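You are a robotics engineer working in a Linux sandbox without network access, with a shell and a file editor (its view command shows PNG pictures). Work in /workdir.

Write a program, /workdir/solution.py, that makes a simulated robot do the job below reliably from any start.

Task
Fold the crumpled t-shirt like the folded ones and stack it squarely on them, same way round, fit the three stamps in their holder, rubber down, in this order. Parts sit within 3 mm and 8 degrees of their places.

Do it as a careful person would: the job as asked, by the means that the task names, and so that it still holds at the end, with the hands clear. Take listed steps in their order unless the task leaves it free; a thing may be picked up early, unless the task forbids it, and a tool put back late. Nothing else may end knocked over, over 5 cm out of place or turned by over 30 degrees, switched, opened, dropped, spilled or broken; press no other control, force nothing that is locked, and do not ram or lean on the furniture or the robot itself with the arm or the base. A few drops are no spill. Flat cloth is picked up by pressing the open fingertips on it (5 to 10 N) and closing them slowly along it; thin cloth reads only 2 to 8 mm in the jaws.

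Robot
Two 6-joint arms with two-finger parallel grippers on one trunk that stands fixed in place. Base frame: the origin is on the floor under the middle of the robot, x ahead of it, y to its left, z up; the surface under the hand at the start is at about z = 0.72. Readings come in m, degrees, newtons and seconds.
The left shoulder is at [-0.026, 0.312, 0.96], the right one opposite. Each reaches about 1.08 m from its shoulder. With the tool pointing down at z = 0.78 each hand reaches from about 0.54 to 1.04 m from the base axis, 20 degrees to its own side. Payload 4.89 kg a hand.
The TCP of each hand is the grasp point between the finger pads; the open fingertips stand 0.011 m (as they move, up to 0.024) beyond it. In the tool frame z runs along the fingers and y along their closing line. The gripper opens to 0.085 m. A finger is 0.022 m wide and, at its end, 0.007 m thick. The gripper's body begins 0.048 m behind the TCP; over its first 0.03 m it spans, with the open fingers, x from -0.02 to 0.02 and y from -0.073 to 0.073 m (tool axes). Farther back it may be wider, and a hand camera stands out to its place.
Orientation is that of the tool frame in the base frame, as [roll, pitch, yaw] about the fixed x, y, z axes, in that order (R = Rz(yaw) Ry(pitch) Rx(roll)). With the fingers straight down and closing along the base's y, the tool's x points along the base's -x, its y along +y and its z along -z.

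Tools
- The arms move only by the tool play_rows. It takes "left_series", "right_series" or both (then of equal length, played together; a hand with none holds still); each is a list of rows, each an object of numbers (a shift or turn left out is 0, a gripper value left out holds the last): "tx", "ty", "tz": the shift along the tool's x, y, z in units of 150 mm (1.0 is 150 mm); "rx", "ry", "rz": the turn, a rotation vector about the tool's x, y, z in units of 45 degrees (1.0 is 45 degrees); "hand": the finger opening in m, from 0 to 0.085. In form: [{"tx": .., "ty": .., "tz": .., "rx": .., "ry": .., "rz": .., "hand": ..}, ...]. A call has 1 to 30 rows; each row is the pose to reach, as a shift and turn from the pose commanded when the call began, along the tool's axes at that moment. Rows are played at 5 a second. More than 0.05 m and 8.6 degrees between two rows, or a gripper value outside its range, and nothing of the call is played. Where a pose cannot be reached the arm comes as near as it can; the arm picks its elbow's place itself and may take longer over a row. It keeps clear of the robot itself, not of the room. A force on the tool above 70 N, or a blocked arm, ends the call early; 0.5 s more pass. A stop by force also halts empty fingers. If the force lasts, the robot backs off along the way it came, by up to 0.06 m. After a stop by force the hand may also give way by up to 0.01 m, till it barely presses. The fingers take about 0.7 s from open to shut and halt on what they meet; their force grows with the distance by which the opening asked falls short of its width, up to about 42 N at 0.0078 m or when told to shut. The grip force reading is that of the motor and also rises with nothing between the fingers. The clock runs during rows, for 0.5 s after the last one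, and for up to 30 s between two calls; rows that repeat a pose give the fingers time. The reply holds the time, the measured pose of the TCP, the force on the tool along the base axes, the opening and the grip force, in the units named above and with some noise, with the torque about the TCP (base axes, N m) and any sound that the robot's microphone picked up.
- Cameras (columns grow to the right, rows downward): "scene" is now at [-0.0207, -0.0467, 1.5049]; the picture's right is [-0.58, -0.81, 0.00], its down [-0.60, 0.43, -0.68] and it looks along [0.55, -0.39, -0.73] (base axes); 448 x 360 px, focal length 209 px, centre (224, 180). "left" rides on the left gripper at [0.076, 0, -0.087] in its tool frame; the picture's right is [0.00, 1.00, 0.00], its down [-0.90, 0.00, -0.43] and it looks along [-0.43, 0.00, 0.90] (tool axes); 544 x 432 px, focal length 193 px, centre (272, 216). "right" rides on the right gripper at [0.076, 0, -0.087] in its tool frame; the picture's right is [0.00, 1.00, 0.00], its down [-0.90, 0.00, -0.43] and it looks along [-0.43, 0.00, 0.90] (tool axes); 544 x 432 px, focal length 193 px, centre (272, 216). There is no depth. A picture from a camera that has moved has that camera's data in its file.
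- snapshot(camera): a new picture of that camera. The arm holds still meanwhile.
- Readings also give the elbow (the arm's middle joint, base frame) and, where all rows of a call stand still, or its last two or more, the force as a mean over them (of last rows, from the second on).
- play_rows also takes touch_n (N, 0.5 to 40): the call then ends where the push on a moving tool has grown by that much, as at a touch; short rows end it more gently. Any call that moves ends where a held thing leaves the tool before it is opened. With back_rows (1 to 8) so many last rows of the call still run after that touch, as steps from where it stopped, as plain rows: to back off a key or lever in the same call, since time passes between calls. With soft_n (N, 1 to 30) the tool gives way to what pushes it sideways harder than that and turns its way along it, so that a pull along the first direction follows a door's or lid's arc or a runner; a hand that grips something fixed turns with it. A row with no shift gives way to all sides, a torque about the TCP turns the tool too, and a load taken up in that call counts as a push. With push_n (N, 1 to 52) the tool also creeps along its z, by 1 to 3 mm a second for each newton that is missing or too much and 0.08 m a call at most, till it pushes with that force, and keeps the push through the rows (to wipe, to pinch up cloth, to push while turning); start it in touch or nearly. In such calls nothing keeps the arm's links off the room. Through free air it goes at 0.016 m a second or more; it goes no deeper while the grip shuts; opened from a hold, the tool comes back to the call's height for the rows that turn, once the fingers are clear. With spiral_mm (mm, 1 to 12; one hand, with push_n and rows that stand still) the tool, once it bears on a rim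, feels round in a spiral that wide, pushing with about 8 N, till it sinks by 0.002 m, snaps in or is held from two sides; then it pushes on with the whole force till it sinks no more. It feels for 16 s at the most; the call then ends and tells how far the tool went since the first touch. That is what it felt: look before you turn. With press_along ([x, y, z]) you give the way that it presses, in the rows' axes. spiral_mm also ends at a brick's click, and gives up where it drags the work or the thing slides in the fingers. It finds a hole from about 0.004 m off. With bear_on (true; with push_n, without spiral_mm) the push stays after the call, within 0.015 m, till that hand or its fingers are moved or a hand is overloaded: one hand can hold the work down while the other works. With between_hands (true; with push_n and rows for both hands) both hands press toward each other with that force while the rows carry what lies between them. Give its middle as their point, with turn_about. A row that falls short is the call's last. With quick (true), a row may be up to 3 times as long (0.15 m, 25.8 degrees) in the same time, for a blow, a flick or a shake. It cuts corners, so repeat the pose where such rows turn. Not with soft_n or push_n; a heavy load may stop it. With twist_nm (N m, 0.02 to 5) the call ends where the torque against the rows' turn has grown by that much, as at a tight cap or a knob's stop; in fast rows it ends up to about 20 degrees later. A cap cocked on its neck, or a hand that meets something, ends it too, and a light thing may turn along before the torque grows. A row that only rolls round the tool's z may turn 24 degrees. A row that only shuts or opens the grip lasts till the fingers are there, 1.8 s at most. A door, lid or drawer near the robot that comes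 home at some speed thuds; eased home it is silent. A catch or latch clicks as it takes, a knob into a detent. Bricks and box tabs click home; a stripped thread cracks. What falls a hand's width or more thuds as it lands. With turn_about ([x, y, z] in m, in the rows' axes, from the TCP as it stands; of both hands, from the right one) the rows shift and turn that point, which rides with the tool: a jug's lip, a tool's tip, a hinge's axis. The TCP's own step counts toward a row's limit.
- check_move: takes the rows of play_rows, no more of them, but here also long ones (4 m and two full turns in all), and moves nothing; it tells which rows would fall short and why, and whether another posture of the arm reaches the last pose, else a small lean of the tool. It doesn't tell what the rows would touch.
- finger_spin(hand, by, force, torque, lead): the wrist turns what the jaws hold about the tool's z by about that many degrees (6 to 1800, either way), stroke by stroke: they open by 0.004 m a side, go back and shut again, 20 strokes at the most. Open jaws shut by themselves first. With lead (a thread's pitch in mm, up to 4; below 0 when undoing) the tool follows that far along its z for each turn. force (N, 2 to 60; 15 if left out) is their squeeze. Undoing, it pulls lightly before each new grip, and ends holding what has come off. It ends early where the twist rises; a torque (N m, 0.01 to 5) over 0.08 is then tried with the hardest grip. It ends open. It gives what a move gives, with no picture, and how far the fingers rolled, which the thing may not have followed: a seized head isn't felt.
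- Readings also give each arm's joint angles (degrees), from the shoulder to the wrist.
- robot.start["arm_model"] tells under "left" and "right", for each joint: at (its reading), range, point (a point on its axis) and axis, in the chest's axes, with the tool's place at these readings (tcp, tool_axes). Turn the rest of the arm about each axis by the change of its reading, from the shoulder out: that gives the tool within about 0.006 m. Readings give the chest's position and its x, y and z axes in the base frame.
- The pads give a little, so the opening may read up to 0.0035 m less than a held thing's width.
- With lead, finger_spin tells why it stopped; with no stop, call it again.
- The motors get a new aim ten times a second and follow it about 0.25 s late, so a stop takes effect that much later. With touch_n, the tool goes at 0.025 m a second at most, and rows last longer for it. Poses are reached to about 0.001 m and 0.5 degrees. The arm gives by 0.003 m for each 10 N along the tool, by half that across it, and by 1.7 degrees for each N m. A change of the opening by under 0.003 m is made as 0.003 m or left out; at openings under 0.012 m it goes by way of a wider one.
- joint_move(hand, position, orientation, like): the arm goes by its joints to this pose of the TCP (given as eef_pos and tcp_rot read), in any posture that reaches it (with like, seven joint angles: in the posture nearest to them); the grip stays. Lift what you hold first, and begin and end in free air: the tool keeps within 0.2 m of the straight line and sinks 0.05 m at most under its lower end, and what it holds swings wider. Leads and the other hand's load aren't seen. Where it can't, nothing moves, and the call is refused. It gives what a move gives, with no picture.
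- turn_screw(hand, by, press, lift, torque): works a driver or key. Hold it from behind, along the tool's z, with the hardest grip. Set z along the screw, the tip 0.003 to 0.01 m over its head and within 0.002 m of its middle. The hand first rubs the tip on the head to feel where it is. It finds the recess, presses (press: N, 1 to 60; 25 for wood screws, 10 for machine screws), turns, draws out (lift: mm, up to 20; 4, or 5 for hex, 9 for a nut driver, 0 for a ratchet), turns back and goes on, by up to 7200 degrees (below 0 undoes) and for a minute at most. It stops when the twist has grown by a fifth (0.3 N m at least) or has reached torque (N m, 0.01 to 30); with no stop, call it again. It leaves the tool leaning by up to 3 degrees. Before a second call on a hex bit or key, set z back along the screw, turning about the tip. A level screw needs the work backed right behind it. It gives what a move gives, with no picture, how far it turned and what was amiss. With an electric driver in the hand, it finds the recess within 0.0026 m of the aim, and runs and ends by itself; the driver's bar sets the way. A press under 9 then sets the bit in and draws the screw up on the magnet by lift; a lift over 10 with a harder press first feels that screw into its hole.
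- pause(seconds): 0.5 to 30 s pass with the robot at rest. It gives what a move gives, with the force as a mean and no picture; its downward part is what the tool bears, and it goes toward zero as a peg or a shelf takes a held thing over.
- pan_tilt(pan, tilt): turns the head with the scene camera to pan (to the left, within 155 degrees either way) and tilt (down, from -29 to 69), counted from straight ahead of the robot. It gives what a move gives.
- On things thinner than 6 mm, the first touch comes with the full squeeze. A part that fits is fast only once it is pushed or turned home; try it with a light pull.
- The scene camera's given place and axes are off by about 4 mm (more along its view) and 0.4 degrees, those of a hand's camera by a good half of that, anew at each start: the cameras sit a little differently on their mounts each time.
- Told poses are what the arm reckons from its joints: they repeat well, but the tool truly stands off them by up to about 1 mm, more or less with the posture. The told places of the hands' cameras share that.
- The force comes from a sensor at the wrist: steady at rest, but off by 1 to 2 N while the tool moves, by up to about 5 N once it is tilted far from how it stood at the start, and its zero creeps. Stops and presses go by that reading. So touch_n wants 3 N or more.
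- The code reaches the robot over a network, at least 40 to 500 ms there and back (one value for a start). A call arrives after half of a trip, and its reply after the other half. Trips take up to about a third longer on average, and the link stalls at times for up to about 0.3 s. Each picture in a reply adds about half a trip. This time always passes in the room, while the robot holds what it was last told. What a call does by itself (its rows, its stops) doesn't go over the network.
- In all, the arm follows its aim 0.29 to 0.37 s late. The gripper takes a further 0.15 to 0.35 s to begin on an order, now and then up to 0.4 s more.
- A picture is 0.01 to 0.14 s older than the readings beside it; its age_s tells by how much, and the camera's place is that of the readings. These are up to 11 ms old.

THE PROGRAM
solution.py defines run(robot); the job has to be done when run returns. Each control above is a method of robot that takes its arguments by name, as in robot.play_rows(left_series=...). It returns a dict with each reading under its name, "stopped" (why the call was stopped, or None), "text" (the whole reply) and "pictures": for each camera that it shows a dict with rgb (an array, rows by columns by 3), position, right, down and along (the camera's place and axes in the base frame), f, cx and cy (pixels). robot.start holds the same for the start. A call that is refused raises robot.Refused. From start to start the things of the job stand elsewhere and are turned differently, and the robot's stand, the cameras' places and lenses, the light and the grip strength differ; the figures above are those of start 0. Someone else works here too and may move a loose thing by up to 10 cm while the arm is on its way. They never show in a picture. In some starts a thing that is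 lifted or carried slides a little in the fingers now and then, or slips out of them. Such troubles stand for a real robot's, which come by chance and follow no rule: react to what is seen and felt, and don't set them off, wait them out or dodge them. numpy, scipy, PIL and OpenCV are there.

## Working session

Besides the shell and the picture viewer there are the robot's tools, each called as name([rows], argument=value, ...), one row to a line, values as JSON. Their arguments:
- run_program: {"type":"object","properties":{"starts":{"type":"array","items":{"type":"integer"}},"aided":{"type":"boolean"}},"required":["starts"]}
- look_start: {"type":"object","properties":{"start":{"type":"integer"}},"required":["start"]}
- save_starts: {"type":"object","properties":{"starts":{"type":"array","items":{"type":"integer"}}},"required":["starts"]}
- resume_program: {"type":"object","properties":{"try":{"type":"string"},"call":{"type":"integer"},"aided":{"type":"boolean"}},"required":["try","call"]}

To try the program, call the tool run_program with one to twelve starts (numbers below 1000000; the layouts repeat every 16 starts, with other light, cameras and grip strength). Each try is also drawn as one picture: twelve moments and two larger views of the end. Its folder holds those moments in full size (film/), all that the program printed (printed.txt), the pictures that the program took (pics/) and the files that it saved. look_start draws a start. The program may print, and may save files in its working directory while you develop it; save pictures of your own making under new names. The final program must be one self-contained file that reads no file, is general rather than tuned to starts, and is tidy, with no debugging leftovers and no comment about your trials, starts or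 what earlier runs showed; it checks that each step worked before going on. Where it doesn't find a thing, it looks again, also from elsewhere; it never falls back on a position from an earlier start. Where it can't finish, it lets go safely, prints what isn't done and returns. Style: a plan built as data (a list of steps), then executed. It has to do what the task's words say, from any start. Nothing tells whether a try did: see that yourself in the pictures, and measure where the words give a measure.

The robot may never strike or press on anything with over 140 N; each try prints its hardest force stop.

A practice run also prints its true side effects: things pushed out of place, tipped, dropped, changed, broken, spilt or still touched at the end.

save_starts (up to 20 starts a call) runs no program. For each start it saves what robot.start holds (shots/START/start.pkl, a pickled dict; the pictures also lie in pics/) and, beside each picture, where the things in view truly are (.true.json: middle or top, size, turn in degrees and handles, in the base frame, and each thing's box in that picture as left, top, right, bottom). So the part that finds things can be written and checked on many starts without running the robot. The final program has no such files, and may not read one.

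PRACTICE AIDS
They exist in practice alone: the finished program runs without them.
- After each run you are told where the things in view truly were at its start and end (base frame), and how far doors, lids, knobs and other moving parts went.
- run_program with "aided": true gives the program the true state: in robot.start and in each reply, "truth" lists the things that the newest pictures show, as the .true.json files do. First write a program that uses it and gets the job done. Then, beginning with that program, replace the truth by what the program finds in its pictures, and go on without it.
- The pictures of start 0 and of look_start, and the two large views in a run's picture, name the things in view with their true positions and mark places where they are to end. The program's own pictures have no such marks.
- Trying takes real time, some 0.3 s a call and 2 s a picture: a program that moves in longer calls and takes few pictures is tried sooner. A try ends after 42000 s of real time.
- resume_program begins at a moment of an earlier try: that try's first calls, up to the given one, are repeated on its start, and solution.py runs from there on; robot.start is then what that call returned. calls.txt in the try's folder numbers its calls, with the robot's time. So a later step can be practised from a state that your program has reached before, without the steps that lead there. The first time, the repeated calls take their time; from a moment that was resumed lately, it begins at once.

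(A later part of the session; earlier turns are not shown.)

```bash
cd /workdir && cat src/f_worker.py src/g_find.py src/h_spread.py
```

```text
# ---------------------------------------------------------------- looking and handling

CAMERA_BACK = 0.076
EMPTY_GAP = 0.0006
PINCH_PUSH = 6
VANTAGES = [(0.40, 0.80, 1.28), (0.62, 0.72, 1.22), (0.62, 0.25, 1.25), (0.42, 0.22, 1.28),
            (0.30, 0.90, 1.25), (0.50, 0.50, 1.32), (0.75, 0.45, 1.15)]


class Worker(Arms):
    """The two arms, and what is known of the room and the things in it."""

    def __init__(self, robot):
        super().__init__(robot)
        self.vantages, self.overviews = itertools.cycle(VANTAGES), []
        self.room = self.pile = self.holder = self.flat_places = None
        self.shirt_near = self.shirt_angle = self.cloth = None
        self.way, self.leeway = None, 0.015

    def move(self, *legs):
        """Plays the legs; if they end early, the arms are given more room from then on."""
        reply = self.play(*legs)
        if cut_short(reply):
            self.leeway += 0.01
            raise Setback(f"a move ended early ({reply['stopped'] or 'out of reach'})")

    def travel(self, goals, gaps={}):
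        """Takes hands through free air to these poses; a hand that has none is parked."""
        poses = route(self.room, {hand: self.pose(hand) for hand in HANDS}, {**PARKED, **goals}, self.leeway)
        self.move(*legs_of(poses, BRISK, 0, 1), *legs_of(poses, FAST, 1, -2, gaps), *legs_of(poses, BRISK, -2, -1, gaps))

    def view(self, hand, middle, z, half, cell):
        return View(self.snapshot(hand), Grid(middle - half, middle + half, cell), z, self.gap(hand))

    def look(self, middle, height, z=TABLE_Z, half=0.42, cell=0.002, turn=0):
        """A view of the place from the hand that gets over it best."""
        choices = []
        for hand, lean in itertools.product(HANDS, range(0, 60, 5)):
            outwards = unit(middle - ARM_FOOT[hand])
            p = pose(middle, z, bearing(outwards) / 2 + turn, outwards * lean)
            p[:3] -= height * pointing(p)
            choices.append((min(both_margin(self.room, {hand: p}), 0.03) - 0.0003 * lean, hand, p))
        _, hand, p = max(choices, key=lambda choice: choice[0])
        self.travel({hand: p}, {hand: OPEN})
        return self.view(hand, middle, z, half, cell)

    def look_closely(self, middle, z, half, cell, yaw=90.0):
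        """Two views from straight above and from opposite sides, so that the camera's errors cancel."""
        choices = []
        for hand, turn in itertools.product(HANDS, range(-75, 91, 15)):
            yaws = yaw + turn + vec(0, 180)
            poses = pose(middle + CAMERA_BACK * heading(yaws), z + 0.115, yaws)
            poses[:, 3] -= 360 * np.round(roll(hand, poses) / 360)
            choices.append((min(both_margin(self.room, {hand: poses}).min(), 0.03) - 0.0003 * abs(turn), hand, poses))
        _, hand, poses = max(choices, key=lambda choice: choice[0])
        for p in sorted(poses, key=lambda p: abs(p[3] - self.pose(hand)[3])):
            self.travel({hand: p}, {hand: OPEN})
            yield self.view(hand, middle, z, half, cell)

    def pinch(self, way, span=0.04):
        """Presses the open fingertips on the cloth's edge and closes them along it, the inner one resting."""
        todo = {hand: poses[0] for hand, poses in way.poses.items()}
        inwards = {hand: pose(closing_way(p), 0) for hand, p in todo.items()}
        for attempt in range(3):
            down = {hand: raised(p, 0.003 + fingertip(span) - fingertip(0)) + inwards[hand] * (0.008 * attempt - span / 2)
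                    for hand, p in todo.items()}
            if attempt == 0:
                self.travel({hand: within_reach(hand, raised(p, 0.05)) for hand, p in down.items()},
                            dict.fromkeys(todo, span))
                self.move(Leg(down, 0.1))
                self.check_cloth_unmoved(next(iter(todo)))
                self.way, self.cloth = way, None
            else:
                self.move(grip_leg(todo, span), Leg({hand: raised(p, 0.02) for hand, p in down.items()}, GENTLE),
                          Leg(down, 0.1))
            rest = {hand: self.aim(hand) for hand in todo}
            closing = [Leg({hand: p + inwards[hand] * span / 2 * share for hand, p in rest.items()}, span / 1.1,
                           dict.fromkeys(todo, span * (1 - share))) for share in (1 / 3, 2 / 3, 1)]
            self.play(*[grip_leg(todo, span)] * 3, *closing, grip_leg(todo, 0.0), push_n=PINCH_PUSH)
            todo = {hand: p for hand, p in todo.items() if self.gap(hand) < EMPTY_GAP}
            if not todo:
                return
        raise Setback("the fingers caught no cloth")

    def check_cloth_unmoved(self, hand):
        view = self.view(hand, self.pose(hand)[:2], self.cloth.view.z, 0.09, 0.003)
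        depth = self.cloth.grid.read(self.cloth.grid.depth(self.cloth.mask), view.grid.points)
        gone = view.seen & (depth > 0.012) & (view.red_blue > -0.1) & ~(view.red() | view.green())
        come = view.blue() & (depth < -0.03) & ~by_pile(self, view.grid.points, 0.04)
        self.unmoved = (view.grid.area(gone), view.grid.area(come))
        if view.grid.area(gone | come) > 0.001:
            raise Setback("the shirt no longer lies as it was seen")

    def carry(self, *legs):
        """Moves what the hands hold, and makes sure that they still do."""
        self.move(*legs)
        if any(self.gap(hand) < EMPTY_GAP for hand in self.way.poses):
            raise Setback("it slipped out of the fingers")

    def release(self, by=0.026, sweep=0.0):
        """Opens the fingers, sweeps on to comb down what they held, and draws them back along themselves."""
        poses, self.way = self.way.poses, None
        for length in np.linspace(sweep, 0, 4):
            swept = {hand: self.aim(hand) + pose(length * unit(p[-1, :2] - p[-2, :2]), 0) for hand, p in poses.items()}
            if both_margin(self.room, swept) > ENOUGH:
                break
        back = {hand: p - np.append(0.04 * pointing(p), np.zeros(3)) for hand, p in swept.items()}
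        self.move(Leg({}, gaps={hand: min(self.gap(hand) + by, OPEN) for hand in poses}), Leg(swept, 0.08),
                  *(Leg({hand: within_reach(hand, raised(p, up)) for hand, p in back.items()}, speed)
                    for up, speed in ((0, 0.12), (0.05, BRISK))))

    def let_go(self):
        """Sets down whatever is still held: at the end of its way if that is near, else back where it lay."""
        self.cloth = None
        if not self.way:
            return
        poses = self.way.poses
        off = sum(norm(p[:, :3] - self.pose(hand)[:3]) for hand, p in poses.items()) / len(poses)
        if off[-1] > 0.04 and any(self.gap(hand) > EMPTY_GAP for hand in poses):
            self.shirt_near = np.mean([p[0, :2] for p in poses.values()], 0)
            with contextlib.suppress(Setback):
                self.play(*[Leg({hand: raised(p[i], 0.006) for hand, p in poses.items()}, GENTLE)
                            for i in range(off.argmin(), -1, -1)])
        with contextlib.suppress(Setback):
            self.release(0.02)


# ---------------------------------------------------------------- steps: looking round

def survey(work):
    """Maps the tables from several places, and tells the pile from the crumpled shirt."""
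    for x, y, z in itertools.islice(work.vantages, 4):
        work.travel({hand: pose((x, y * SIDE[hand]), z) for hand in HANDS}, dict.fromkeys(HANDS, OPEN))
        work.overviews += [View(work.snapshot(hand), ROOM_GRID, TABLE_Z, OPEN) for hand in HANDS]
        if len(work.overviews) == 2:
            work.call("pan_tilt", pan=0, tilt=55)
            work.overviews.append(View(work.snapshot("scene"), ROOM_GRID, TABLE_Z))
    work.room = room = Room(work.overviews)
    if len(room.shirts) < 2:
        raise Setback("the pile and the crumpled shirt are not both in view")
    for pile in room.shirts[:4]:
        with contextlib.suppress(Setback):
            work.pile = find_pile(work, room.middle(pile))
            heap = next(piece for piece in room.shirts if piece is not pile)
            work.shirt_near = room.middle(heap)
            room.settle(pile, heap)
            work.flat_places = places_to_fold(room, work.pile)
            return
    raise Setback("none of the shirts in view is folded")


def find_pile(work, near):
    """The place of the pile's top shirt."""
    for height in (0.33, 0.42):
        cloth = Cloth(work.look(near, height, PILE_Z - 0.004, 0.26, 0.0015))
        fit, near = cloth.packet(), cloth.middle
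        if cloth.whole:
            break
    if not fit or fit.share < 0.85 or not 0.031 < cloth.area < 0.045:
        raise Setback("the pile is not in view")
    return fit.place


def by_pile(work, points, margin):
    return (abs(unplaced(points, work.pile) + (PACKET_LENGTH / 2, 0)) < margin + vec(PACKET_LENGTH, PACKET_WIDTH) / 2).all(-1)


def find_shirt(work):
    """The shirt as it lies on the table now, or None if it shows nowhere beside the pile."""
    if work.cloth:
        return work.cloth
    elsewhere = [vec(0.55, y) for y in (0.0, 0.5, -0.5, 0.95, -0.95)]
    for near in [work.shirt_near] + sorted(elsewhere, key=lambda spot: norm(spot - work.shirt_near)):
        with contextlib.suppress(Setback):
            for height, turn in ((0.53, 0), (0.53, 0), (0.6, 70)):
                view = work.look(near, height, TABLE_Z + 0.008, turn=turn)
                points = view.grid.points
                work.cloth = Cloth(view, by_pile(work, points, 0.035) | (work.room.clearance(points) < -0.12))
                work.shirt_near = near = work.cloth.middle
                if work.cloth.whole and norm(near - points.mean((0, 1))) < 0.15:
                    break
        if work.cloth:
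            return work.cloth


def find_holder(work):
    """Measures the holder's place and tells which way round it stands."""
    room = work.room
    round_pile = placed((-PACKET_LENGTH / 2, 0) + 0.25 * heading(np.arange(0, 360, 90)), work.pile)
    for near in [room.middle(piece) for piece in room.holders[:3]] + list(round_pile):
        with contextlib.suppress(Setback):
            rough = holder_in(work.look(near, 0.28, RIM_Z, 0.25), near)
            views = work.look_closely(rough[:2], RIM_Z, 0.14, 0.0007, rough[2])
            work.holder = agreed_place([pockets_matched(view, holder_in(view, rough[:2])) for view in views], 360)
            return
    raise Setback("the holder is not in view")


def agreed_place(places, symmetry):
    first, second = places
    turn = wrap(second[2] - first[2], symmetry)
    if norm(second[:2] - first[:2]) > 0.014 or abs(turn) > 10:
        raise Setback("two views disagree")
    return vec(*(first[:2] + second[:2]) / 2, first[2] + turn / 2)


def find_stamp(work, stamp):
    """The stamp's place, and the close views of it."""
    offsets = [vec(-0.05, 0)] + [radius * heading(angle) for radius in (0.17, 0.33) for angle in range(210, -150, -60)]
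    for spot in placed(offsets, (*work.holder[:2], work.pile[2])):
        with contextlib.suppress(Setback):
            overview = work.look(spot, 0.25, TABLE_Z + STAMP_HEIGHT, 0.33, 0.0012)
            for mark in sorted(marks_in(overview, stamp), key=lambda mark: norm(mark - work.holder[:2]))[:2]:
                with contextlib.suppress(Setback):
                    views = list(work.look_closely(mark, TABLE_Z + STAMP_HEIGHT, 0.085, 0.0005))
                    return agreed_place([stamp_in(view, stamp, mark) for view in views], stamp.symmetry), views
    raise Setback(f"the {stamp.name} stamp is not in view")


# ---------------------------------------------------------------- steps: spreading the shirt out

PINCH_DEPTH = 0.03
DROP, USUAL_SLACK = 0.31, 0.08
MIRRORS = np.array([(1, 1), (1, -1)])

Hold = namedtuple("Hold", "corner inwards length")
HEM_HOLD = Hold(vec(-SHIRT_LENGTH, 0.125), vec(1, 0), 0.41)
SLACK_HOLD = Hold(vec(-SHIRT_LENGTH, 0.1), vec(1, 0), 0.41)
SHOULDER_HOLD = Hold(vec(-0.041, 0.122), vec(-0.92, -0.39), 0.37)


def pinch_pose(edge, inwards, depth=PINCH_DEPTH, z=TABLE_Z):
    """Where the fingertips meet when they take an edge; they lean a little towards the cloth."""
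    return pose(edge + depth * inwards, z + 0.002, bearing(inwards) - 90, 3 * inwards)


def lay_track(end, yaw, along, length, lean=30, rest=0.014, drag=0.04, z=TABLE_Z):
    """Lays hanging cloth of this length down by drawing it along; its leading face comes to lie below."""
    behind = vec(length + drag, length + drag - 0.02, (length + drag + 0.05) / 2, 0.07, 0)
    heights = vec(length + 0.04, length - 0.01, length / 2 + 0.02, 0.05, rest)
    return pose(end - behind[:, None] * along, z + heights, yaw, np.outer(vec(0, 0, 0.35, 0.7, 1), -lean * along))


def lay_down(work, poses, first, sweep=0.0):
    """Follows a way that ends with a lay track, and lets go."""
    work.carry(*legs_of(poses, BRISK, first, -5))
    work.shirt_near = np.mean([p[::BETWEEN][[-4, -1], :2] for p in poses.values()], (0, 1))
    work.move(*legs_of(poses, 0.3, -5, -2), *legs_of(poses, GENTLE, -2))
    work.release(sweep=sweep)


def lifted_ends(starts):
    """Tracks from pinches at the two ends of a drawn-out shirt up, and apart till it is taut."""
    line = unit(starts[::-1, :2] - starts[:, :2])
    lifts = pose(starts[:, :2] + 0.015 * line, TABLE_Z + DROP + 0.08, bearing(line) - 90)
    return np.stack([starts, lifts, lifts - pose(USUAL_SLACK / 2 * line, 0)], 1)


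def draw_out(work, cloth, starts, span=0.04):
    """Lifts the shirt by the first of these pinches that is in reach, and draws it out, the print's heart to the left."""
    length = 0.49
    places, clear = work.room.places(np.array([(0.06, 0.04), (-length, 0.11), (-length, -0.11), (0.06, -0.04)]), 1200)
    next_holds = [lifted_ends(np.array([pinch_pose(vec(0, 0), vec(-1, 0)), pinch_pose(vec(-length, y), vec(1, 0))]))
                  for y in (0.07, -0.07)]
    fitness = soft_least(clear + 0.02, *(margins_of(work.room, tracks_at(hold, places)) for hold in next_holds))
    lay = lay_track(vec(0, 0), 90, vec(1, 0), length, lean=20, drag=0.0)
    lay[0, 2] += 0.05
    for start in starts:
        by_leaf = cloth.print and (start[:2] - cloth.print.middle) @ turned(cloth.print.collarwards, -90) > 0.1
        foot_distances = [norm(places[:, :2] - foot) + 9 * (norm(start[:2] - foot) > 1.0) for foot in ARM_FOOT.values()]
        upright = 0.2 * (1.15 - np.min(foot_distances, 0))
        merits = soft_least(fitness, upright, (-0.07 if by_leaf else 0.07) * heading(places[:, 2])[:, 1])
        good = np.argsort(-merits)[:150]
        first = [[start, pose(start[:2], lay[0, 2], start[3])]]
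        way = best_way(work.room, chained(first, tracks_at([lay], places[good])), merits[good])
        if way.margin > ENOUGH:
            work.pinch(way, span)
            lay_down(work, way.poses, 0)
            return True
    return False


def by_tip(work, cloth):
    """Draws the shirt out by a cuff, or else by whatever stands out."""
    cuff, tips = cloth.find(CUFF), cloth.tips()[:6]
    if cuff.share > 0.92:
        tips = np.vstack([cloth.nearest(cuff.at((-0.108, 0.236))), tips])
    return draw_out(work, cloth, [pinch_pose(tip, unit(cloth.inwards(tip) + unit(cloth.middle - tip)), 0.035)
                                  for tip in tips if work.room.clearance(tip) > -0.03])


def onward_margins(work, places, face_up):
    """The margins for taking a shirt, laid down broadside at these places, by its hem to where it is folded."""
    hem = tracks_at([[pinch_pose(vec(-0.33, y), vec(1, 0))] for y in (0.125, -0.125)], places)
    flat_place = work.flat_places[0][0]
    lay = tracks_at(flat_tracks(HEM_HOLD, face_up), flat_place)
    turn = abs(wrap(places[:, 2] + 180 * face_up - flat_place[2]))
    return soft_least(margins_of(work.room, chained(hem, lay[:, :, -1:])) + 0.01, 0.0006 * (90 - turn))


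def broadside_way(work, cloth, ends):
    """The best way from pinches at the two ends up, apart and down; the first end is taken for the heart's."""
    first = lifted_ends(np.array([pinch_pose(end, unit(cloth.inwards(end) + unit(far - end)))
                                  for end, far in (ends, ends[::-1])]))
    half = norm(first[0, -1, :2] - first[1, -1, :2]) / 2
    side = np.array([(0.03, half + 0.01), (-0.17, 0.19), (-0.34, 0.14)])
    places, clear = work.room.places(np.vstack([side, side[::-1] * (1, -1)]), 1500)
    lays = [lay_track(vec(0, y), -90 - 90 * np.sign(y), vec(1, 0), DROP, 0, 0.012, 0.01) for y in (half, -half)]
    choices, merits = [], []
    for face_up in (True, False):
        fitness = soft_least(clear + 0.02, onward_margins(work, places, face_up))
        good = np.argsort(-fitness)[:120]
        choices.append(chained(first if face_up else first[::-1], tracks_at(lays, places[good])))
        merits.append(fitness[good])
    return best_way(work.room, np.vstack(choices), np.concatenate(merits))


def by_ends(work, cloth):
    """Pulls a drawn-out shirt taut between its ends, and lays it down broadside."""
    ends = cloth.ends()
    if norm(ends[0] - ends[1]) < 0.38 or cloth.area > 0.7 * SHIRT_AREA:
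        return False
    ways = (broadside_way(work, cloth, pair) for pair in (ends, ends[::-1]))
    way = next((way for way in ways if way.margin > ENOUGH), None)
    if not way:
        return False
    work.pinch(way)
    work.carry(*legs_of(way.poses, BRISK, 0, 1))
    wider = pull_taut(work) - 0.015 - USUAL_SLACK
    outwards = {hand: unit(way.poses[hand][:, :2] - way.poses[other(hand)][:, :2]) for hand in HANDS}
    lay_down(work, {hand: p + pose(outwards[hand] * wider / 2, 0) for hand, p in way.poses.items()}, 2)
    return True


def pull_taut(work):
    """Draws the hands apart till the cloth between them pulls, and tells how far that was."""
    here = {hand: work.pose(hand) for hand in HANDS}
    apart = {hand: p + pose(0.09 * unit(p[:2] - here[other(hand)][:2]), 0) for hand, p in here.items()}
    work.play(Leg(apart, 0.05), touch_n=3)
    return sum(norm(work.pose(hand)[:2] - p[:2]) for hand, p in here.items())


def flat_tracks(hold, face_up):
    """Tracks, in the shirt's own frame, that lay it on its face from a hold at two corners."""
    along = vec(-np.sign(hold.inwards[0]), 0)
    return [lay_track((corner + PINCH_DEPTH * inwards) * (1, -1 if face_up else 1),
                      bearing(inwards) - 90 + 180 * face_up, along, hold.length, 10, 0.011)
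            for corner, inwards in zip(hold.corner * MIRRORS, hold.inwards * MIRRORS)]


def lay_flat(work, cloth, hold, corners, angle):
    """Lifts the shirt by two corners of one end, and lays it down where it can be folded."""
    face_up = bool(cloth.print) and cloth.print.collarwards @ heading(angle) > 0
    onwards, firsts = np.sign(hold.inwards[0]) * heading(angle), []
    for corner, inwards in zip(corners, turned(hold.inwards * MIRRORS, angle)):
        start = pinch_pose(cloth.edge(corner, inwards, 0.015), inwards)
        firsts.append([start, pose(start[:2] + 0.08 * onwards, TABLE_Z + hold.length + 0.06, start[3])])
    places, fitness = work.flat_places
    way = best_way(work.room, chained(firsts, tracks_at(flat_tracks(hold, face_up), places)), fitness)
    if way.margin < BARELY:
        return False
    work.pinch(way)
    lay_down(work, way.poses, 0, 0.045 * face_up)
    return True


def by_edge(work, cloth, shape, hold):
    fit = cloth.find(shape)
    found = fit.share > 0.93 and cloth.area > 0.45 * SHIRT_AREA
    return found and lay_flat(work, cloth, hold, fit.at(hold.corner * MIRRORS), fit.place[2])


def by_hem(work, cloth):
    return by_edge(work, cloth, HEM, HEM_HOLD)


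def by_shoulders(work, cloth):
    return by_edge(work, cloth, SHOULDERS, SHOULDER_HOLD)


def by_corner(work, cloth):
    """Takes a shirt that lies in a triangle by the slack edge at its narrow tip, which is the hem."""
    edge = cloth.slack_edge()
    if not edge or cloth.area < 0.5 * SHIRT_AREA:
        return False
    tip, along = edge
    angle = bearing(along) + 90 * np.sign((cloth.middle - tip) @ turned(along, 90))
    corners = tip + 0.13 * along + turned(vec(0, SLACK_HOLD.corner[1]) * MIRRORS, angle)
    return lay_flat(work, cloth, SLACK_HOLD, corners, angle)


def off_pile(work):
    """Draws a shirt that lies on the pile back onto the table."""
    work.cloth = stack_seen(work)
    collar = pinch_pose(placed(vec(-0.012, 0), work.pile), -heading(work.pile[2]), 0.045, PILE_Z)
    if not draw_out(work, work.cloth, [collar], 0.06):
        raise Setback("the shirt is out of reach")


def back_of(cloth):
    """The place of a shirt that lies spread out on its face, or None."""
    fit = not cloth.print and cloth.area > 0.8 * SHIRT_AREA and cloth.find(BODY)
    return fit.place if fit and fit.share > 0.95 else None


def rolled_sides(cloth, place):
    """The sides on which the shoulder is rolled under."""
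    depths = cloth.grid.read(cloth.grid.depth(cloth.mask), placed(vec(-0.058, 0.155) * MIRRORS, place))
    return vec(1, -1)[depths < -0.018]


def by_sleeve(work, cloth):
    """Draws a sleeve out from under the body, where its cuff shows."""
    place = back_of(cloth)
    for side in () if place is None else rolled_sides(cloth, place):
        outline = unplaced(cloth.outline, place)
        out = np.where(abs(outline[:, 0] + 0.17) < 0.09, side * outline[:, 1], 0)
        start = pinch_pose(outline[out > out.max() - 0.004].mean(0), vec(0, -side), 0.018)
        track = [start, raised(start, 0.012), pose((-0.125, 0.215 * side), TABLE_Z + 0.012, start[3])]
        way = best_way(work.room, tracks_at([track], place))
        if out.max() > 0.162 and way.margin > ENOUGH:
            work.pinch(way)
            work.move(*legs_of(way.poses, 0.1))
            work.release()
            return True
    return False


def lies_ready(work, cloth, fussy):
    """Whether the shirt lies flat on its face, and where the hands can fold it."""
    place = back_of(cloth)
    if place is None or fussy and len(rolled_sides(cloth, place)):
        return False
    work.shirt_angle = place[2]
    return folding_margins(work.room, place, unplaced(cloth.outline, place)) > BARELY


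def spread_shirt(work):
    """Picks the best hold that the shirt offers, again and again, till it lies flat on its face."""
    holds = all_holds = (*[by_sleeve] * 3, *[by_hem] * 3, by_shoulders, by_corner, by_corner, by_ends, by_tip)
    for tries in range(14):
        cloth = find_shirt(work)
        if not cloth:
            off_pile(work)
        elif lies_ready(work, cloth, tries < 9):
            return
        else:
            hold = next((hold for hold in dict.fromkeys(holds) if hold(work, cloth)), None)
            if not hold:
                raise Setback("the shirt offers no hold within reach")
            holds = all_holds if hold is by_tip else holds[:holds.index(hold)] + holds[holds.index(hold) + 1:]
    raise Setback("the shirt will not lie flat")
```

```bash
cd /workdir && cat src/i_fold.py src/j_stamps.py src/k_plan.py; echo ------; cat dev/e10.py
```

```text
# ---------------------------------------------------------------- steps: folding and stacking

DOWN_CUFF = 0.04
CROSS_FOLD_X = -0.226
CrossHold = namedtuple("CrossHold", "offsets lean worth")
CROSS_HOLDS = (CrossHold((0.068, -0.068), 0, AMPLE), CrossHold((0.076, -0.076), 0, 0.02),
               CrossHold((0.068, -0.068), 15, 0.015), CrossHold((0.068, -0.068), -15, 0.015), CrossHold((0,), 0, -0.003))
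CARRY_DEPTH, CARRY_SPAN, CARRY_REST = 0.05, 0.065, 0.02


def fold_track(start, end, rest, lean=30):
    """From a pinch in an arc over to the end, the fingers leaning back onto the fold."""
    over, t = end - start[:2], np.linspace(0.25, 1, 4)
    turn = 2 * wrap(bearing(over) - bearing(start[4:]))
    heights = 0.004 + (rest - 0.004) * t + 0.4 * norm(over) * np.sin(np.pi * t)
    return np.vstack([start, pose(start[:2] + np.outer(1 - np.cos(np.pi * t), over / 2), TABLE_Z + heights,
                                  start[3] + turn * t, np.outer(-lean * t, unit(over)))])


def side_tracks(outline, side, down_cuff=0.0):
    """Tracks that fold in the sleeve and the hem's corner where these stand out on this side, the longer first."""
    x, y = outline[:, 0], side * outline[:, 1]
    line = np.interp(x, *np.transpose(FOLDED_SIDE[:-3:-1]))
    tracks = []
    for beyond in sorted((np.where(zone, y - line, -1) for zone in (x > -0.25, x < -0.38)), key=np.max, reverse=True):
        if beyond.max() > 0.013:
            edge_x = x[beyond > beyond.max() - 0.02].mean()
            edge_x -= down_cuff * (edge_x > -0.25)
            i = np.argmax(beyond - 10 * abs(x - edge_x) - (beyond < beyond.max() - 0.035))
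            start = pinch_pose(outline[i], vec(0, -side), min(PINCH_DEPTH, 0.005 + beyond[i] / 2))
            end_y = min(2 * line[i] - side * start[1] + 0.004, side * start[1] - 0.03)
            tracks.append(fold_track(start, vec(min(x[i], -0.1), side * end_y), 0.018))
    return tracks


def collar_edge(outline, y):
    """The point of an outline's collar end that lies so far from its middle line."""
    return outline[np.argmin(abs(outline[:, 1] - y) + (outline[:, 0] < -0.1))]


def cross_tracks(outline, hold):
    """Tracks that fold the collar end over the hem end."""
    tracks = []
    for y in hold.offsets:
        start = pinch_pose(collar_edge(outline, y), vec(-1, 0))
        tracks.append(fold_track(start, vec(2 * CROSS_FOLD_X - start[0] + 0.004, start[1]), 0.023, 15))
        tracks[-1][1:, 5] += hold.lean * vec(0.5, 1, 1, 1) - 6 * np.sign(y)
    return tracks


def carry_tracks(outline, z, places, pile):
    """Tracks that lift the folded shirt by its collar and lay it on the pile, for each of its places."""
    start = pinch_pose(collar_edge(outline, 0.0), vec(-1, 0), CARRY_DEPTH, z)
    lift = pose(start[:2] - (0.12, 0), PILE_Z + 0.26, start[3], (-15, 0))
    lay = lay_track(start[:2] + (0.02, 0), start[3], vec(1, 0), 0.18, 25, CARRY_REST, 0.01, PILE_Z)
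    lay[:3, 4] = -15
    return chained(tracks_at([[start, lift]], places), tracks_at([lay], pile))


def folding_margins(room, places, outline):
    """The margins for all folds at each place; one hand will do for the sides, but two are better."""
    def margins(*tracks, most=AMPLE):
        return np.minimum(margins_of(room, tracks_at(tracks, places)), most)

    found = [np.max([margins(*cross_tracks(STRIP[0], hold), most=hold.worth) for hold in CROSS_HOLDS], 0)]
    for side in (1, -1):
        usual, second_best = side_tracks(outline, side), side_tracks(outline, side, DOWN_CUFF)
        singly = [np.maximum(margins(a, most=0.025), margins(b, most=0.012)) for a, b in zip(usual, second_best)]
        if usual:
            found.append(np.maximum(margins(*usual), np.min(singly, 0)))
    return np.min(found, 0)


def places_to_fold(room, pile):
    """The best places for the flat shirt, and their margins."""
    side = np.array([(0.01, 0.05), (-0.1, 0.22), (-0.19, 0.195), (-0.2, 0.155), (-0.435, 0.15)])
    places, clear = room.places(np.vstack([side, side[::-1] * (1, -1)]), 2500)
    fitness = soft_least(clear + 0.012, margins_of(room, tracks_at(flat_tracks(HEM_HOLD, True), places)))
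    good = np.argsort(-fitness)[:450]
    places, fitness = places[good], fitness[good]
    folded = np.column_stack([placed(vec(2 * CROSS_FOLD_X, 0), places), places[:, 2] + 180])
    carrying = margins_of(room, carry_tracks(PACKET[0], TABLE_Z, folded, pile))
    fitness = soft_least(fitness, folding_margins(room, places, FLAT[0]) - 0.005, carrying)
    good = fitting(fitness, 80)
    return places[good], fitness[good]


def shirt_as(work, *shapes):
    """The shirt's place, and its outline in its own frame; it has to have one of these shapes."""
    cloth = find_shirt(work)
    fits = [cloth.find(shape, work.shirt_angle + np.arange(-20, 21, 5)) for shape in shapes] if cloth else []
    fit = max(fits, key=lambda fit: fit.share, default=None)
    if not fit or fit.share < 0.6:
        raise Spoilt("the shirt has lost its shape")
    work.shirt_angle = fit.place[2]
    return fit.place, unplaced(cloth.outline, fit.place)


def fold_over(work, place, *choices, sweep=0.0):
    """Folds along the first of these sets of tracks for which the arms have room, or else the roomiest."""
    ways = []
    for tracks in choices:
        ways.append(best_way(work.room, tracks_at(tracks, place)))
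        if ways[-1].margin > work.leeway - 0.015:
            break
    way = max(ways, key=lambda way: way.margin)
    if way.margin < BARELY + ENOUGH:
        raise Spoilt("the shirt lies out of reach")
    work.pinch(way)
    work.move(*legs_of(way.poses, GENTLE))
    work.release(sweep=sweep)


def fold_side(work, side):
    """Folds one side in, and again whatever of it still stands out."""
    for folds_left in range(4, -1, -1):
        place, outline = shirt_as(work, *STAGES[side])
        tracks = side_tracks(outline, side)
        if not tracks:
            return
        if folds_left:
            fold_over(work, place, tracks, tracks[:1], side_tracks(outline, side, DOWN_CUFF)[:1])
    raise Spoilt("a side of the shirt still stands out")


def fold_across(work):
    """Folds the collar end over the hem end, which brings the collar and the print on top."""
    if not is_packet(find_shirt(work)):
        place, outline = shirt_as(work, STRIP)
        fold_over(work, place, *(cross_tracks(outline, hold) for hold in CROSS_HOLDS), sweep=0.04)
        work.shirt_near = placed(vec(1.5 * CROSS_FOLD_X, 0), place)
        if not is_packet(find_shirt(work)):
            raise Spoilt("the folded shirt is not neat")


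def is_packet(cloth):
    fit = cloth and cloth.packet()
    return bool(fit) and fit.share > 0.8 and 0.03 < cloth.area < 0.047


def stack_seen(work):
    return Cloth(work.look(placed(vec(-PACKET_LENGTH / 2, 0), work.pile), 0.33, PILE_Z + 0.015, 0.3, 0.0015))


def carry_to_pile(work, cloth, z):
    """Lifts the folded shirt by its collar and lays it on the pile."""
    place = cloth.packet().place
    way = best_way(work.room, carry_tracks(unplaced(cloth.outline, place), z, place, work.pile))
    if way.margin < ENOUGH:
        raise Spoilt("the folded shirt lies out of reach")
    work.cloth = cloth
    work.pinch(way, CARRY_SPAN)
    work.carry(*legs_of(way.poses, GENTLE, 0, 1), *legs_of(way.poses, 0.3, 1, 2))
    work.move(*legs_of(way.poses, 0.15, 2))
    work.release()


def stack_shirt(work):
    """Lays the folded shirt on the pile, and lays it anew if it is not square with it."""
    cloth, z = find_shirt(work), TABLE_Z
    if not is_packet(cloth):
        raise Spoilt("the shirt has come unfolded")
    work.pile = find_pile(work, placed(vec(-PACKET_LENGTH / 2, 0), work.pile))
    for _ in range(3):
        carry_to_pile(work, cloth, z)
        cloth, z = stack_seen(work), PILE_Z
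        if not is_packet(cloth):
            raise Spoilt("the shirt has come unfolded")
        place = cloth.packet().place
        corners = vec(0, -PACKET_LENGTH)[:, None] * (1, 0)
        if norm(placed(corners, place) - placed(corners, work.pile)).max() < 0.02:
            return
    raise Spoilt("the shirt does not lie squarely on the pile")


# ---------------------------------------------------------------- steps: fitting the stamps

TIP_HEIGHT = 0.016
FINGER_PLAY = 0.014


def room_for_grip(work, views, stamp, place, yaw, width):
    """The margin of the open fingers to what stands round the stamp, and of the gripper's body to the pile."""
    grid = views[0].grid
    standing = sum(view.blue() | view.wooden() & ~view.orange() for view in views) == len(views)
    own = abs(unplaced(grid.points, place)) < np.ptp(stamp.shape[0], axis=0) / 2 + 0.004
    fingers = [(x, side * (width + FINGER_PLAY + y) / 2) for x in (-0.011, 0, 0.011) for y in (0, 0.022) for side in (1, -1)]
    free = -grid.read(grid.depth(grid.opened(standing & ~own.all(-1), 0.003)), placed(fingers, (*place[:2], yaw)), -1)
    body = placed([(x, y) for x in (-0.08, 0.02) for y in (-0.07, 0, 0.07)], (*place[:2], yaw))
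    return 2 * min(free.min(), 0.02) - 0.01 * by_pile(work, body, 0.01).sum()


def way_to_pocket(work, stamp, place, views):
    """The best way from a grip on the stamp down into its pocket."""
    pocket = placed(stamp.pocket, work.holder)
    on_holder = (abs(unplaced(place[:2], work.holder)) < HOLDER_SIZE / 2).all()
    past_pile = by_pile(work, np.linspace(place[:2], pocket, 20), 0.035).any()
    tips = TIP_HEIGHT + vec(RIM_Z if on_holder else TABLE_Z, *[PILE_Z + (0.07 if past_pile else 0.003)] * 2,
                            RIM_Z + 0.005, POCKET_Z)
    tracks, merits = [], []
    for angle, width in stamp.widths.items():
        merit = room_for_grip(work, views, stamp, place, place[2] + angle, width)
        for turn in np.arange(0, 360, stamp.symmetry):
            yaws = angle + vec(place[2], place[2], *[work.holder[2] + turn] * 3)
            tracks.append([pose([place[:2]] * 2 + [pocket] * 3, tips + fingertip(width) - fingertip(0), yaws)])
            merits.append(merit)
    way = best_way(work.room, tracks, vec(*merits), may_lean=False)
    if way.margin < ENOUGH - 0.02:
        raise Setback(f"the {stamp.name} stamp is out of reach")
    return way


def grip_stamp(work, stamp, place, way):
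    (hand, poses), = way.poses.items()
    width = stamp.widths[min(stamp.widths, key=lambda angle: abs(wrap(poses[0, 3] - place[2] - angle, 180)))]
    work.travel({hand: raised(poses[0], 0.045)}, {hand: width + FINGER_PLAY})
    mark_near(work.view(hand, place[:2], TABLE_Z + STAMP_HEIGHT, 0.04, 0.001), stamp, place[:2], 0.009)
    work.move(Leg({hand: raised(poses[0], 0.022)}, 0.1))
    if cut_short(work.play(Leg({hand: poses[0]}, 0.03), touch_n=7)):
        raise Setback("a finger met something beside the stamp")
    work.way = way
    work.move(grip_leg([hand], width - 0.01))
    if abs(work.gap(hand) + 0.001 - width) > 0.004:
        raise Setback(f"the fingers do not hold the {stamp.name} stamp squarely")


def lower_into_pocket(work, way):
    """Sets the stamp down in its pocket, and feels round for that if it comes to rest on the rim."""
    (hand, poses), = way.poses.items()
    work.carry(*legs_of(way.poses, 0.1, 0, 1), *legs_of(way.poses, GENTLE, 1, 2), *legs_of(way.poses, 0.1, 2, 3))
    work.play(Leg({hand: raised(poses[-1], -0.006)}, 0.015), touch_n=5)
    if work.pose(hand)[2] > poses[-1, 2] + 0.003:
        work.play(Leg({hand: work.aim(hand)}), push_n=12, spiral_mm=7)
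    if work.gap(hand) < EMPTY_GAP or work.pose(hand)[2] > poses[-1, 2] + 0.004:
        raise Setback("the stamp does not go into its pocket")
    work.release(FINGER_PLAY)


def pressed_home(work, stamp, hand):
    """Presses on the stamp in its pocket with shut fingers, and tells whether its top is as low as it should be."""
    seated = pose(placed(stamp.pocket, work.holder), POCKET_Z + STAMP_HEIGHT + fingertip(0), work.pose(hand)[3])
    work.move(Leg({hand: raised(seated, 0.04)}, GENTLE), grip_leg([hand], 0.0), Leg({hand: raised(seated, 0.012)}, 0.1))
    work.play(Leg({hand: raised(seated, -0.008)}, 0.015), touch_n=8)
    height = work.pose(hand)[2] - seated[2]
    work.move(Leg({hand: raised(seated, 0.05)}, GENTLE))
    return abs(height) < 0.0025


def fit_stamp(work, stamp):
    place, views = find_stamp(work, stamp)
    way = way_to_pocket(work, stamp, place, views)
    grip_stamp(work, stamp, place, way)
    lower_into_pocket(work, way)
    if not pressed_home(work, stamp, *way.poses):
        raise Setback(f"the {stamp.name} stamp does not sit in its pocket")


# ---------------------------------------------------------------- the plan

Step = namedtuple("Step", "name action arguments needs attempts", defaults=((), None, 4))

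PLAN = [
    Step("survey the tables", survey, attempts=3),
    Step("spread the shirt out on its face", spread_shirt, needs="survey the tables", attempts=8),
    Step("fold in one side", fold_side, (1,), "spread the shirt out on its face"),
    Step("fold in the other side", fold_side, (-1,), "fold in one side"),
    Step("fold the collar end over", fold_across, needs="fold in the other side"),
    Step("stack the shirt on the pile", stack_shirt, needs="fold the collar end over"),
    Step("measure the holder", find_holder, needs="survey the tables", attempts=2),
    *(Step(f"fit the {stamp.name} stamp", fit_stamp, (stamp,), "measure the holder", 6) for stamp in STAMPS),
    Step("take the hands clear", Worker.travel, ({},), attempts=2),
]
REDO_FROM = 1


def run(robot):
    work, done, failures, index = Worker(robot), {None}, Counter(), 0
    while index < len(PLAN):
        step = PLAN[index]
        if step.needs not in done or failures[step.name] >= step.attempts:
            index += 1
            continue
        try:
            step.action(work, *step.arguments)
            done.add(step.name)
            index += 1
        except Setback as setback:
            print(f"{step.name}: {setback}")
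            failures[step.name] += 1
            work.let_go()
            if isinstance(setback, Spoilt) and failures[step.name] < step.attempts:
                done -= {later.name for later in PLAN[REDO_FROM:]}
                index = REDO_FROM
    missing = [step.name for step in PLAN if step.name not in done]
    print("Not done: " + "; ".join(missing) if missing else "All steps are done.")
------

CAP=92
ORDERS={1:'over base U buckle over',10:'U wiggle over drag buckle',13:'buckle drag over base U',9:'over buckle wiggle drag U',0:'wiggle buckle over U base',4:'U drag buckle over over'}
def vtracks(outline,z0,place,target,z1,v):
    if v=='U':
        edge=outline[np.argmin(abs(outline[:,1])+(outline[:,0]>-.1))]; start=pinch_pose(edge,vec(1,0),.045,z0)
        first=[start,pose(start[:2]+(.12,0),PILE_Z+.26,start[3])]
        lays=[lay_track(vec(-PACKET_LENGTH+.045-.018,0),start[3],vec(-1,0),.18,l,CARRY_REST,.03,z1) for l in (15,-15)]
        return np.vstack([chained(tracks_at([first],place),tracks_at([l],target)) for l in lays]),1
    start=pinch_pose(collar_edge(outline,0.),vec(-1,0),CARRY_DEPTH,z0); s=start[:2]; y=start[3]
    first=[start,pose(s-(.12,0),PILE_Z+.26,y,(-15,0))]
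    if v=='over': first=[start,pose(s-(.05,0),z0+.065,y),pose(s-(.15,0),z0+.11,y,(15,0)),pose(s-(.25,0),z0+.135,y,(20,0)),pose(s-(.2,0),PILE_Z+.26,y)]
    e=s+(.02,0); lay=lay_track(e,y,vec(1,0),.18,25,CARRY_REST,.09 if v=='drag' else .01,z1); lay[:3,4]=-15
    if v=='drag': lay=np.vstack([lay[:2],pose(e-(.15,0),z1+.08,y,(-15,0)),pose(e-(.08,0),z1+.04,y,(-20,0)),lay[-1:]])
    if v=='wiggle': lay=np.vstack([lay[:3],*[lay[2]+k*(lay[3]-lay[2])+(0,d,0,0,0,0) for k,d in ((.2,.035),(.5,-.035),(.8,.02))],lay[3:]])
    if v=='buckle': lay=np.vstack([lay[:2],pose(e-(.15,0),z1+.13,y,(-15,0)),pose(e-(.14,0),z1+.075,y,(-15,0)),lay[3:]])
    return chained(tracks_at([first],place),tracks_at([lay],target)),len(first)-1
def peek(work):
    h,=work.way.poses; p=work.pose(h); work.call('pan_tilt',pan=float(np.clip(bearing(p[:2]),-60,60)),tilt=50); work.snapshot('scene')
def vcarry(work,cloth,z0,target,z1,v):
    place=cloth.packet().place; o=unplaced(cloth.outline,place)
    for v in (v,'buckle','base'):
        T,n=vtracks(o,z0,place,target,z1,v); way=best_way(work.room,T)
        if way.margin>ENOUGH: break
    log('VARIANT',v,z0,z1)
    work.cloth=cloth; work.pinch(way,CARRY_SPAN)
    work.carry(*legs_of(way.poses,GENTLE,0,n)); peek(work)
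    work.carry(*legs_of(way.poses,.3,n,n+1),*legs_of(way.poses,.15,n+1)); work.release()
def seen(work,tag,target,z1):
    c=Cloth(work.look(placed(vec(-PACKET_LENGTH/2,0),target),0.33,z1+.02,0.19,0.0015)); sh=SPY.true['blue t-shirt']; f=c.packet()
    o=unplaced(c.outline,target); log('SEEN',SPY.n,tag,target.round(4).tolist(),z1,'x %.3f %.3f y %.3f %.3f'%(o[:,0].min(),o[:,0].max(),o[:,1].min(),o[:,1].max()),'thick %.0f'%((sh['top_z']-z1)*1000),'share %.2f'%(f.share if f else 0))
    return c
def at_pile(work,pts,yaw):
    way=best_way(work.room,tracks_at([[pose(vec(x,y),z,yaw) for x,y,z in pts]],work.pile),may_lean=False); (hand,p),=way.poses.items(); return hand,p[::BETWEEN],way.margin
def pats(work):
    hand,P,m=at_pile(work,[(x,0,PILE_Z+.012) for x in (-.185,-.12)],0)
    if m<ENOUGH: hand,P,m=at_pile(work,[(x,0,PILE_Z+.012) for x in (-.16,-.11)],0)
    work.travel({hand:raised(P[0],.08)},{hand:0.03}); legs=[]
    for g in (.03,.08):
        for p in P: q=raised(p,fingertip(g)-fingertip(0)); legs+=[Leg({hand:raised(q,.06)},GENTLE,{hand:g}),Leg({hand:raised(q,.02)},.12),Leg({hand:q},.05),Leg({hand:raised(q,.06)},GENTLE)]
        work.move(*legs); legs=[]
def stack_shirt(work):
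    cloth=find_shirt(work)
    if not is_packet(cloth): raise Spoilt("the shirt has come unfolded")
    home=cloth.packet().place; cloth=seen(work,'folded',home,TABLE_Z)
    work.pile=find_pile(work,placed(vec(-PACKET_LENGTH/2,0),work.pile)); z0=TABLE_Z
    for k,v in enumerate(ORDERS.get(LAYOUT,ORDERS[1]).split()):
        target,z1=(home,TABLE_Z) if k%2 else (work.pile,PILE_Z)
        try:
            vcarry(work,cloth,z0,target,z1,v); cloth=seen(work,v,target,z1); z0=z1
            if k%2==0: pats(work); cloth=seen(work,'pats',target,z1)
            if not cloth.print: break
        except Setback as e: log('treat',e); work.let_go(); break
def setup(spy):
    global LAYOUT; LAYOUT=spy.layout()
PLAN[5]=PLAN[5]._replace(action=stack_shirt); PLAN=PLAN[:6]+PLAN[-1:]
```

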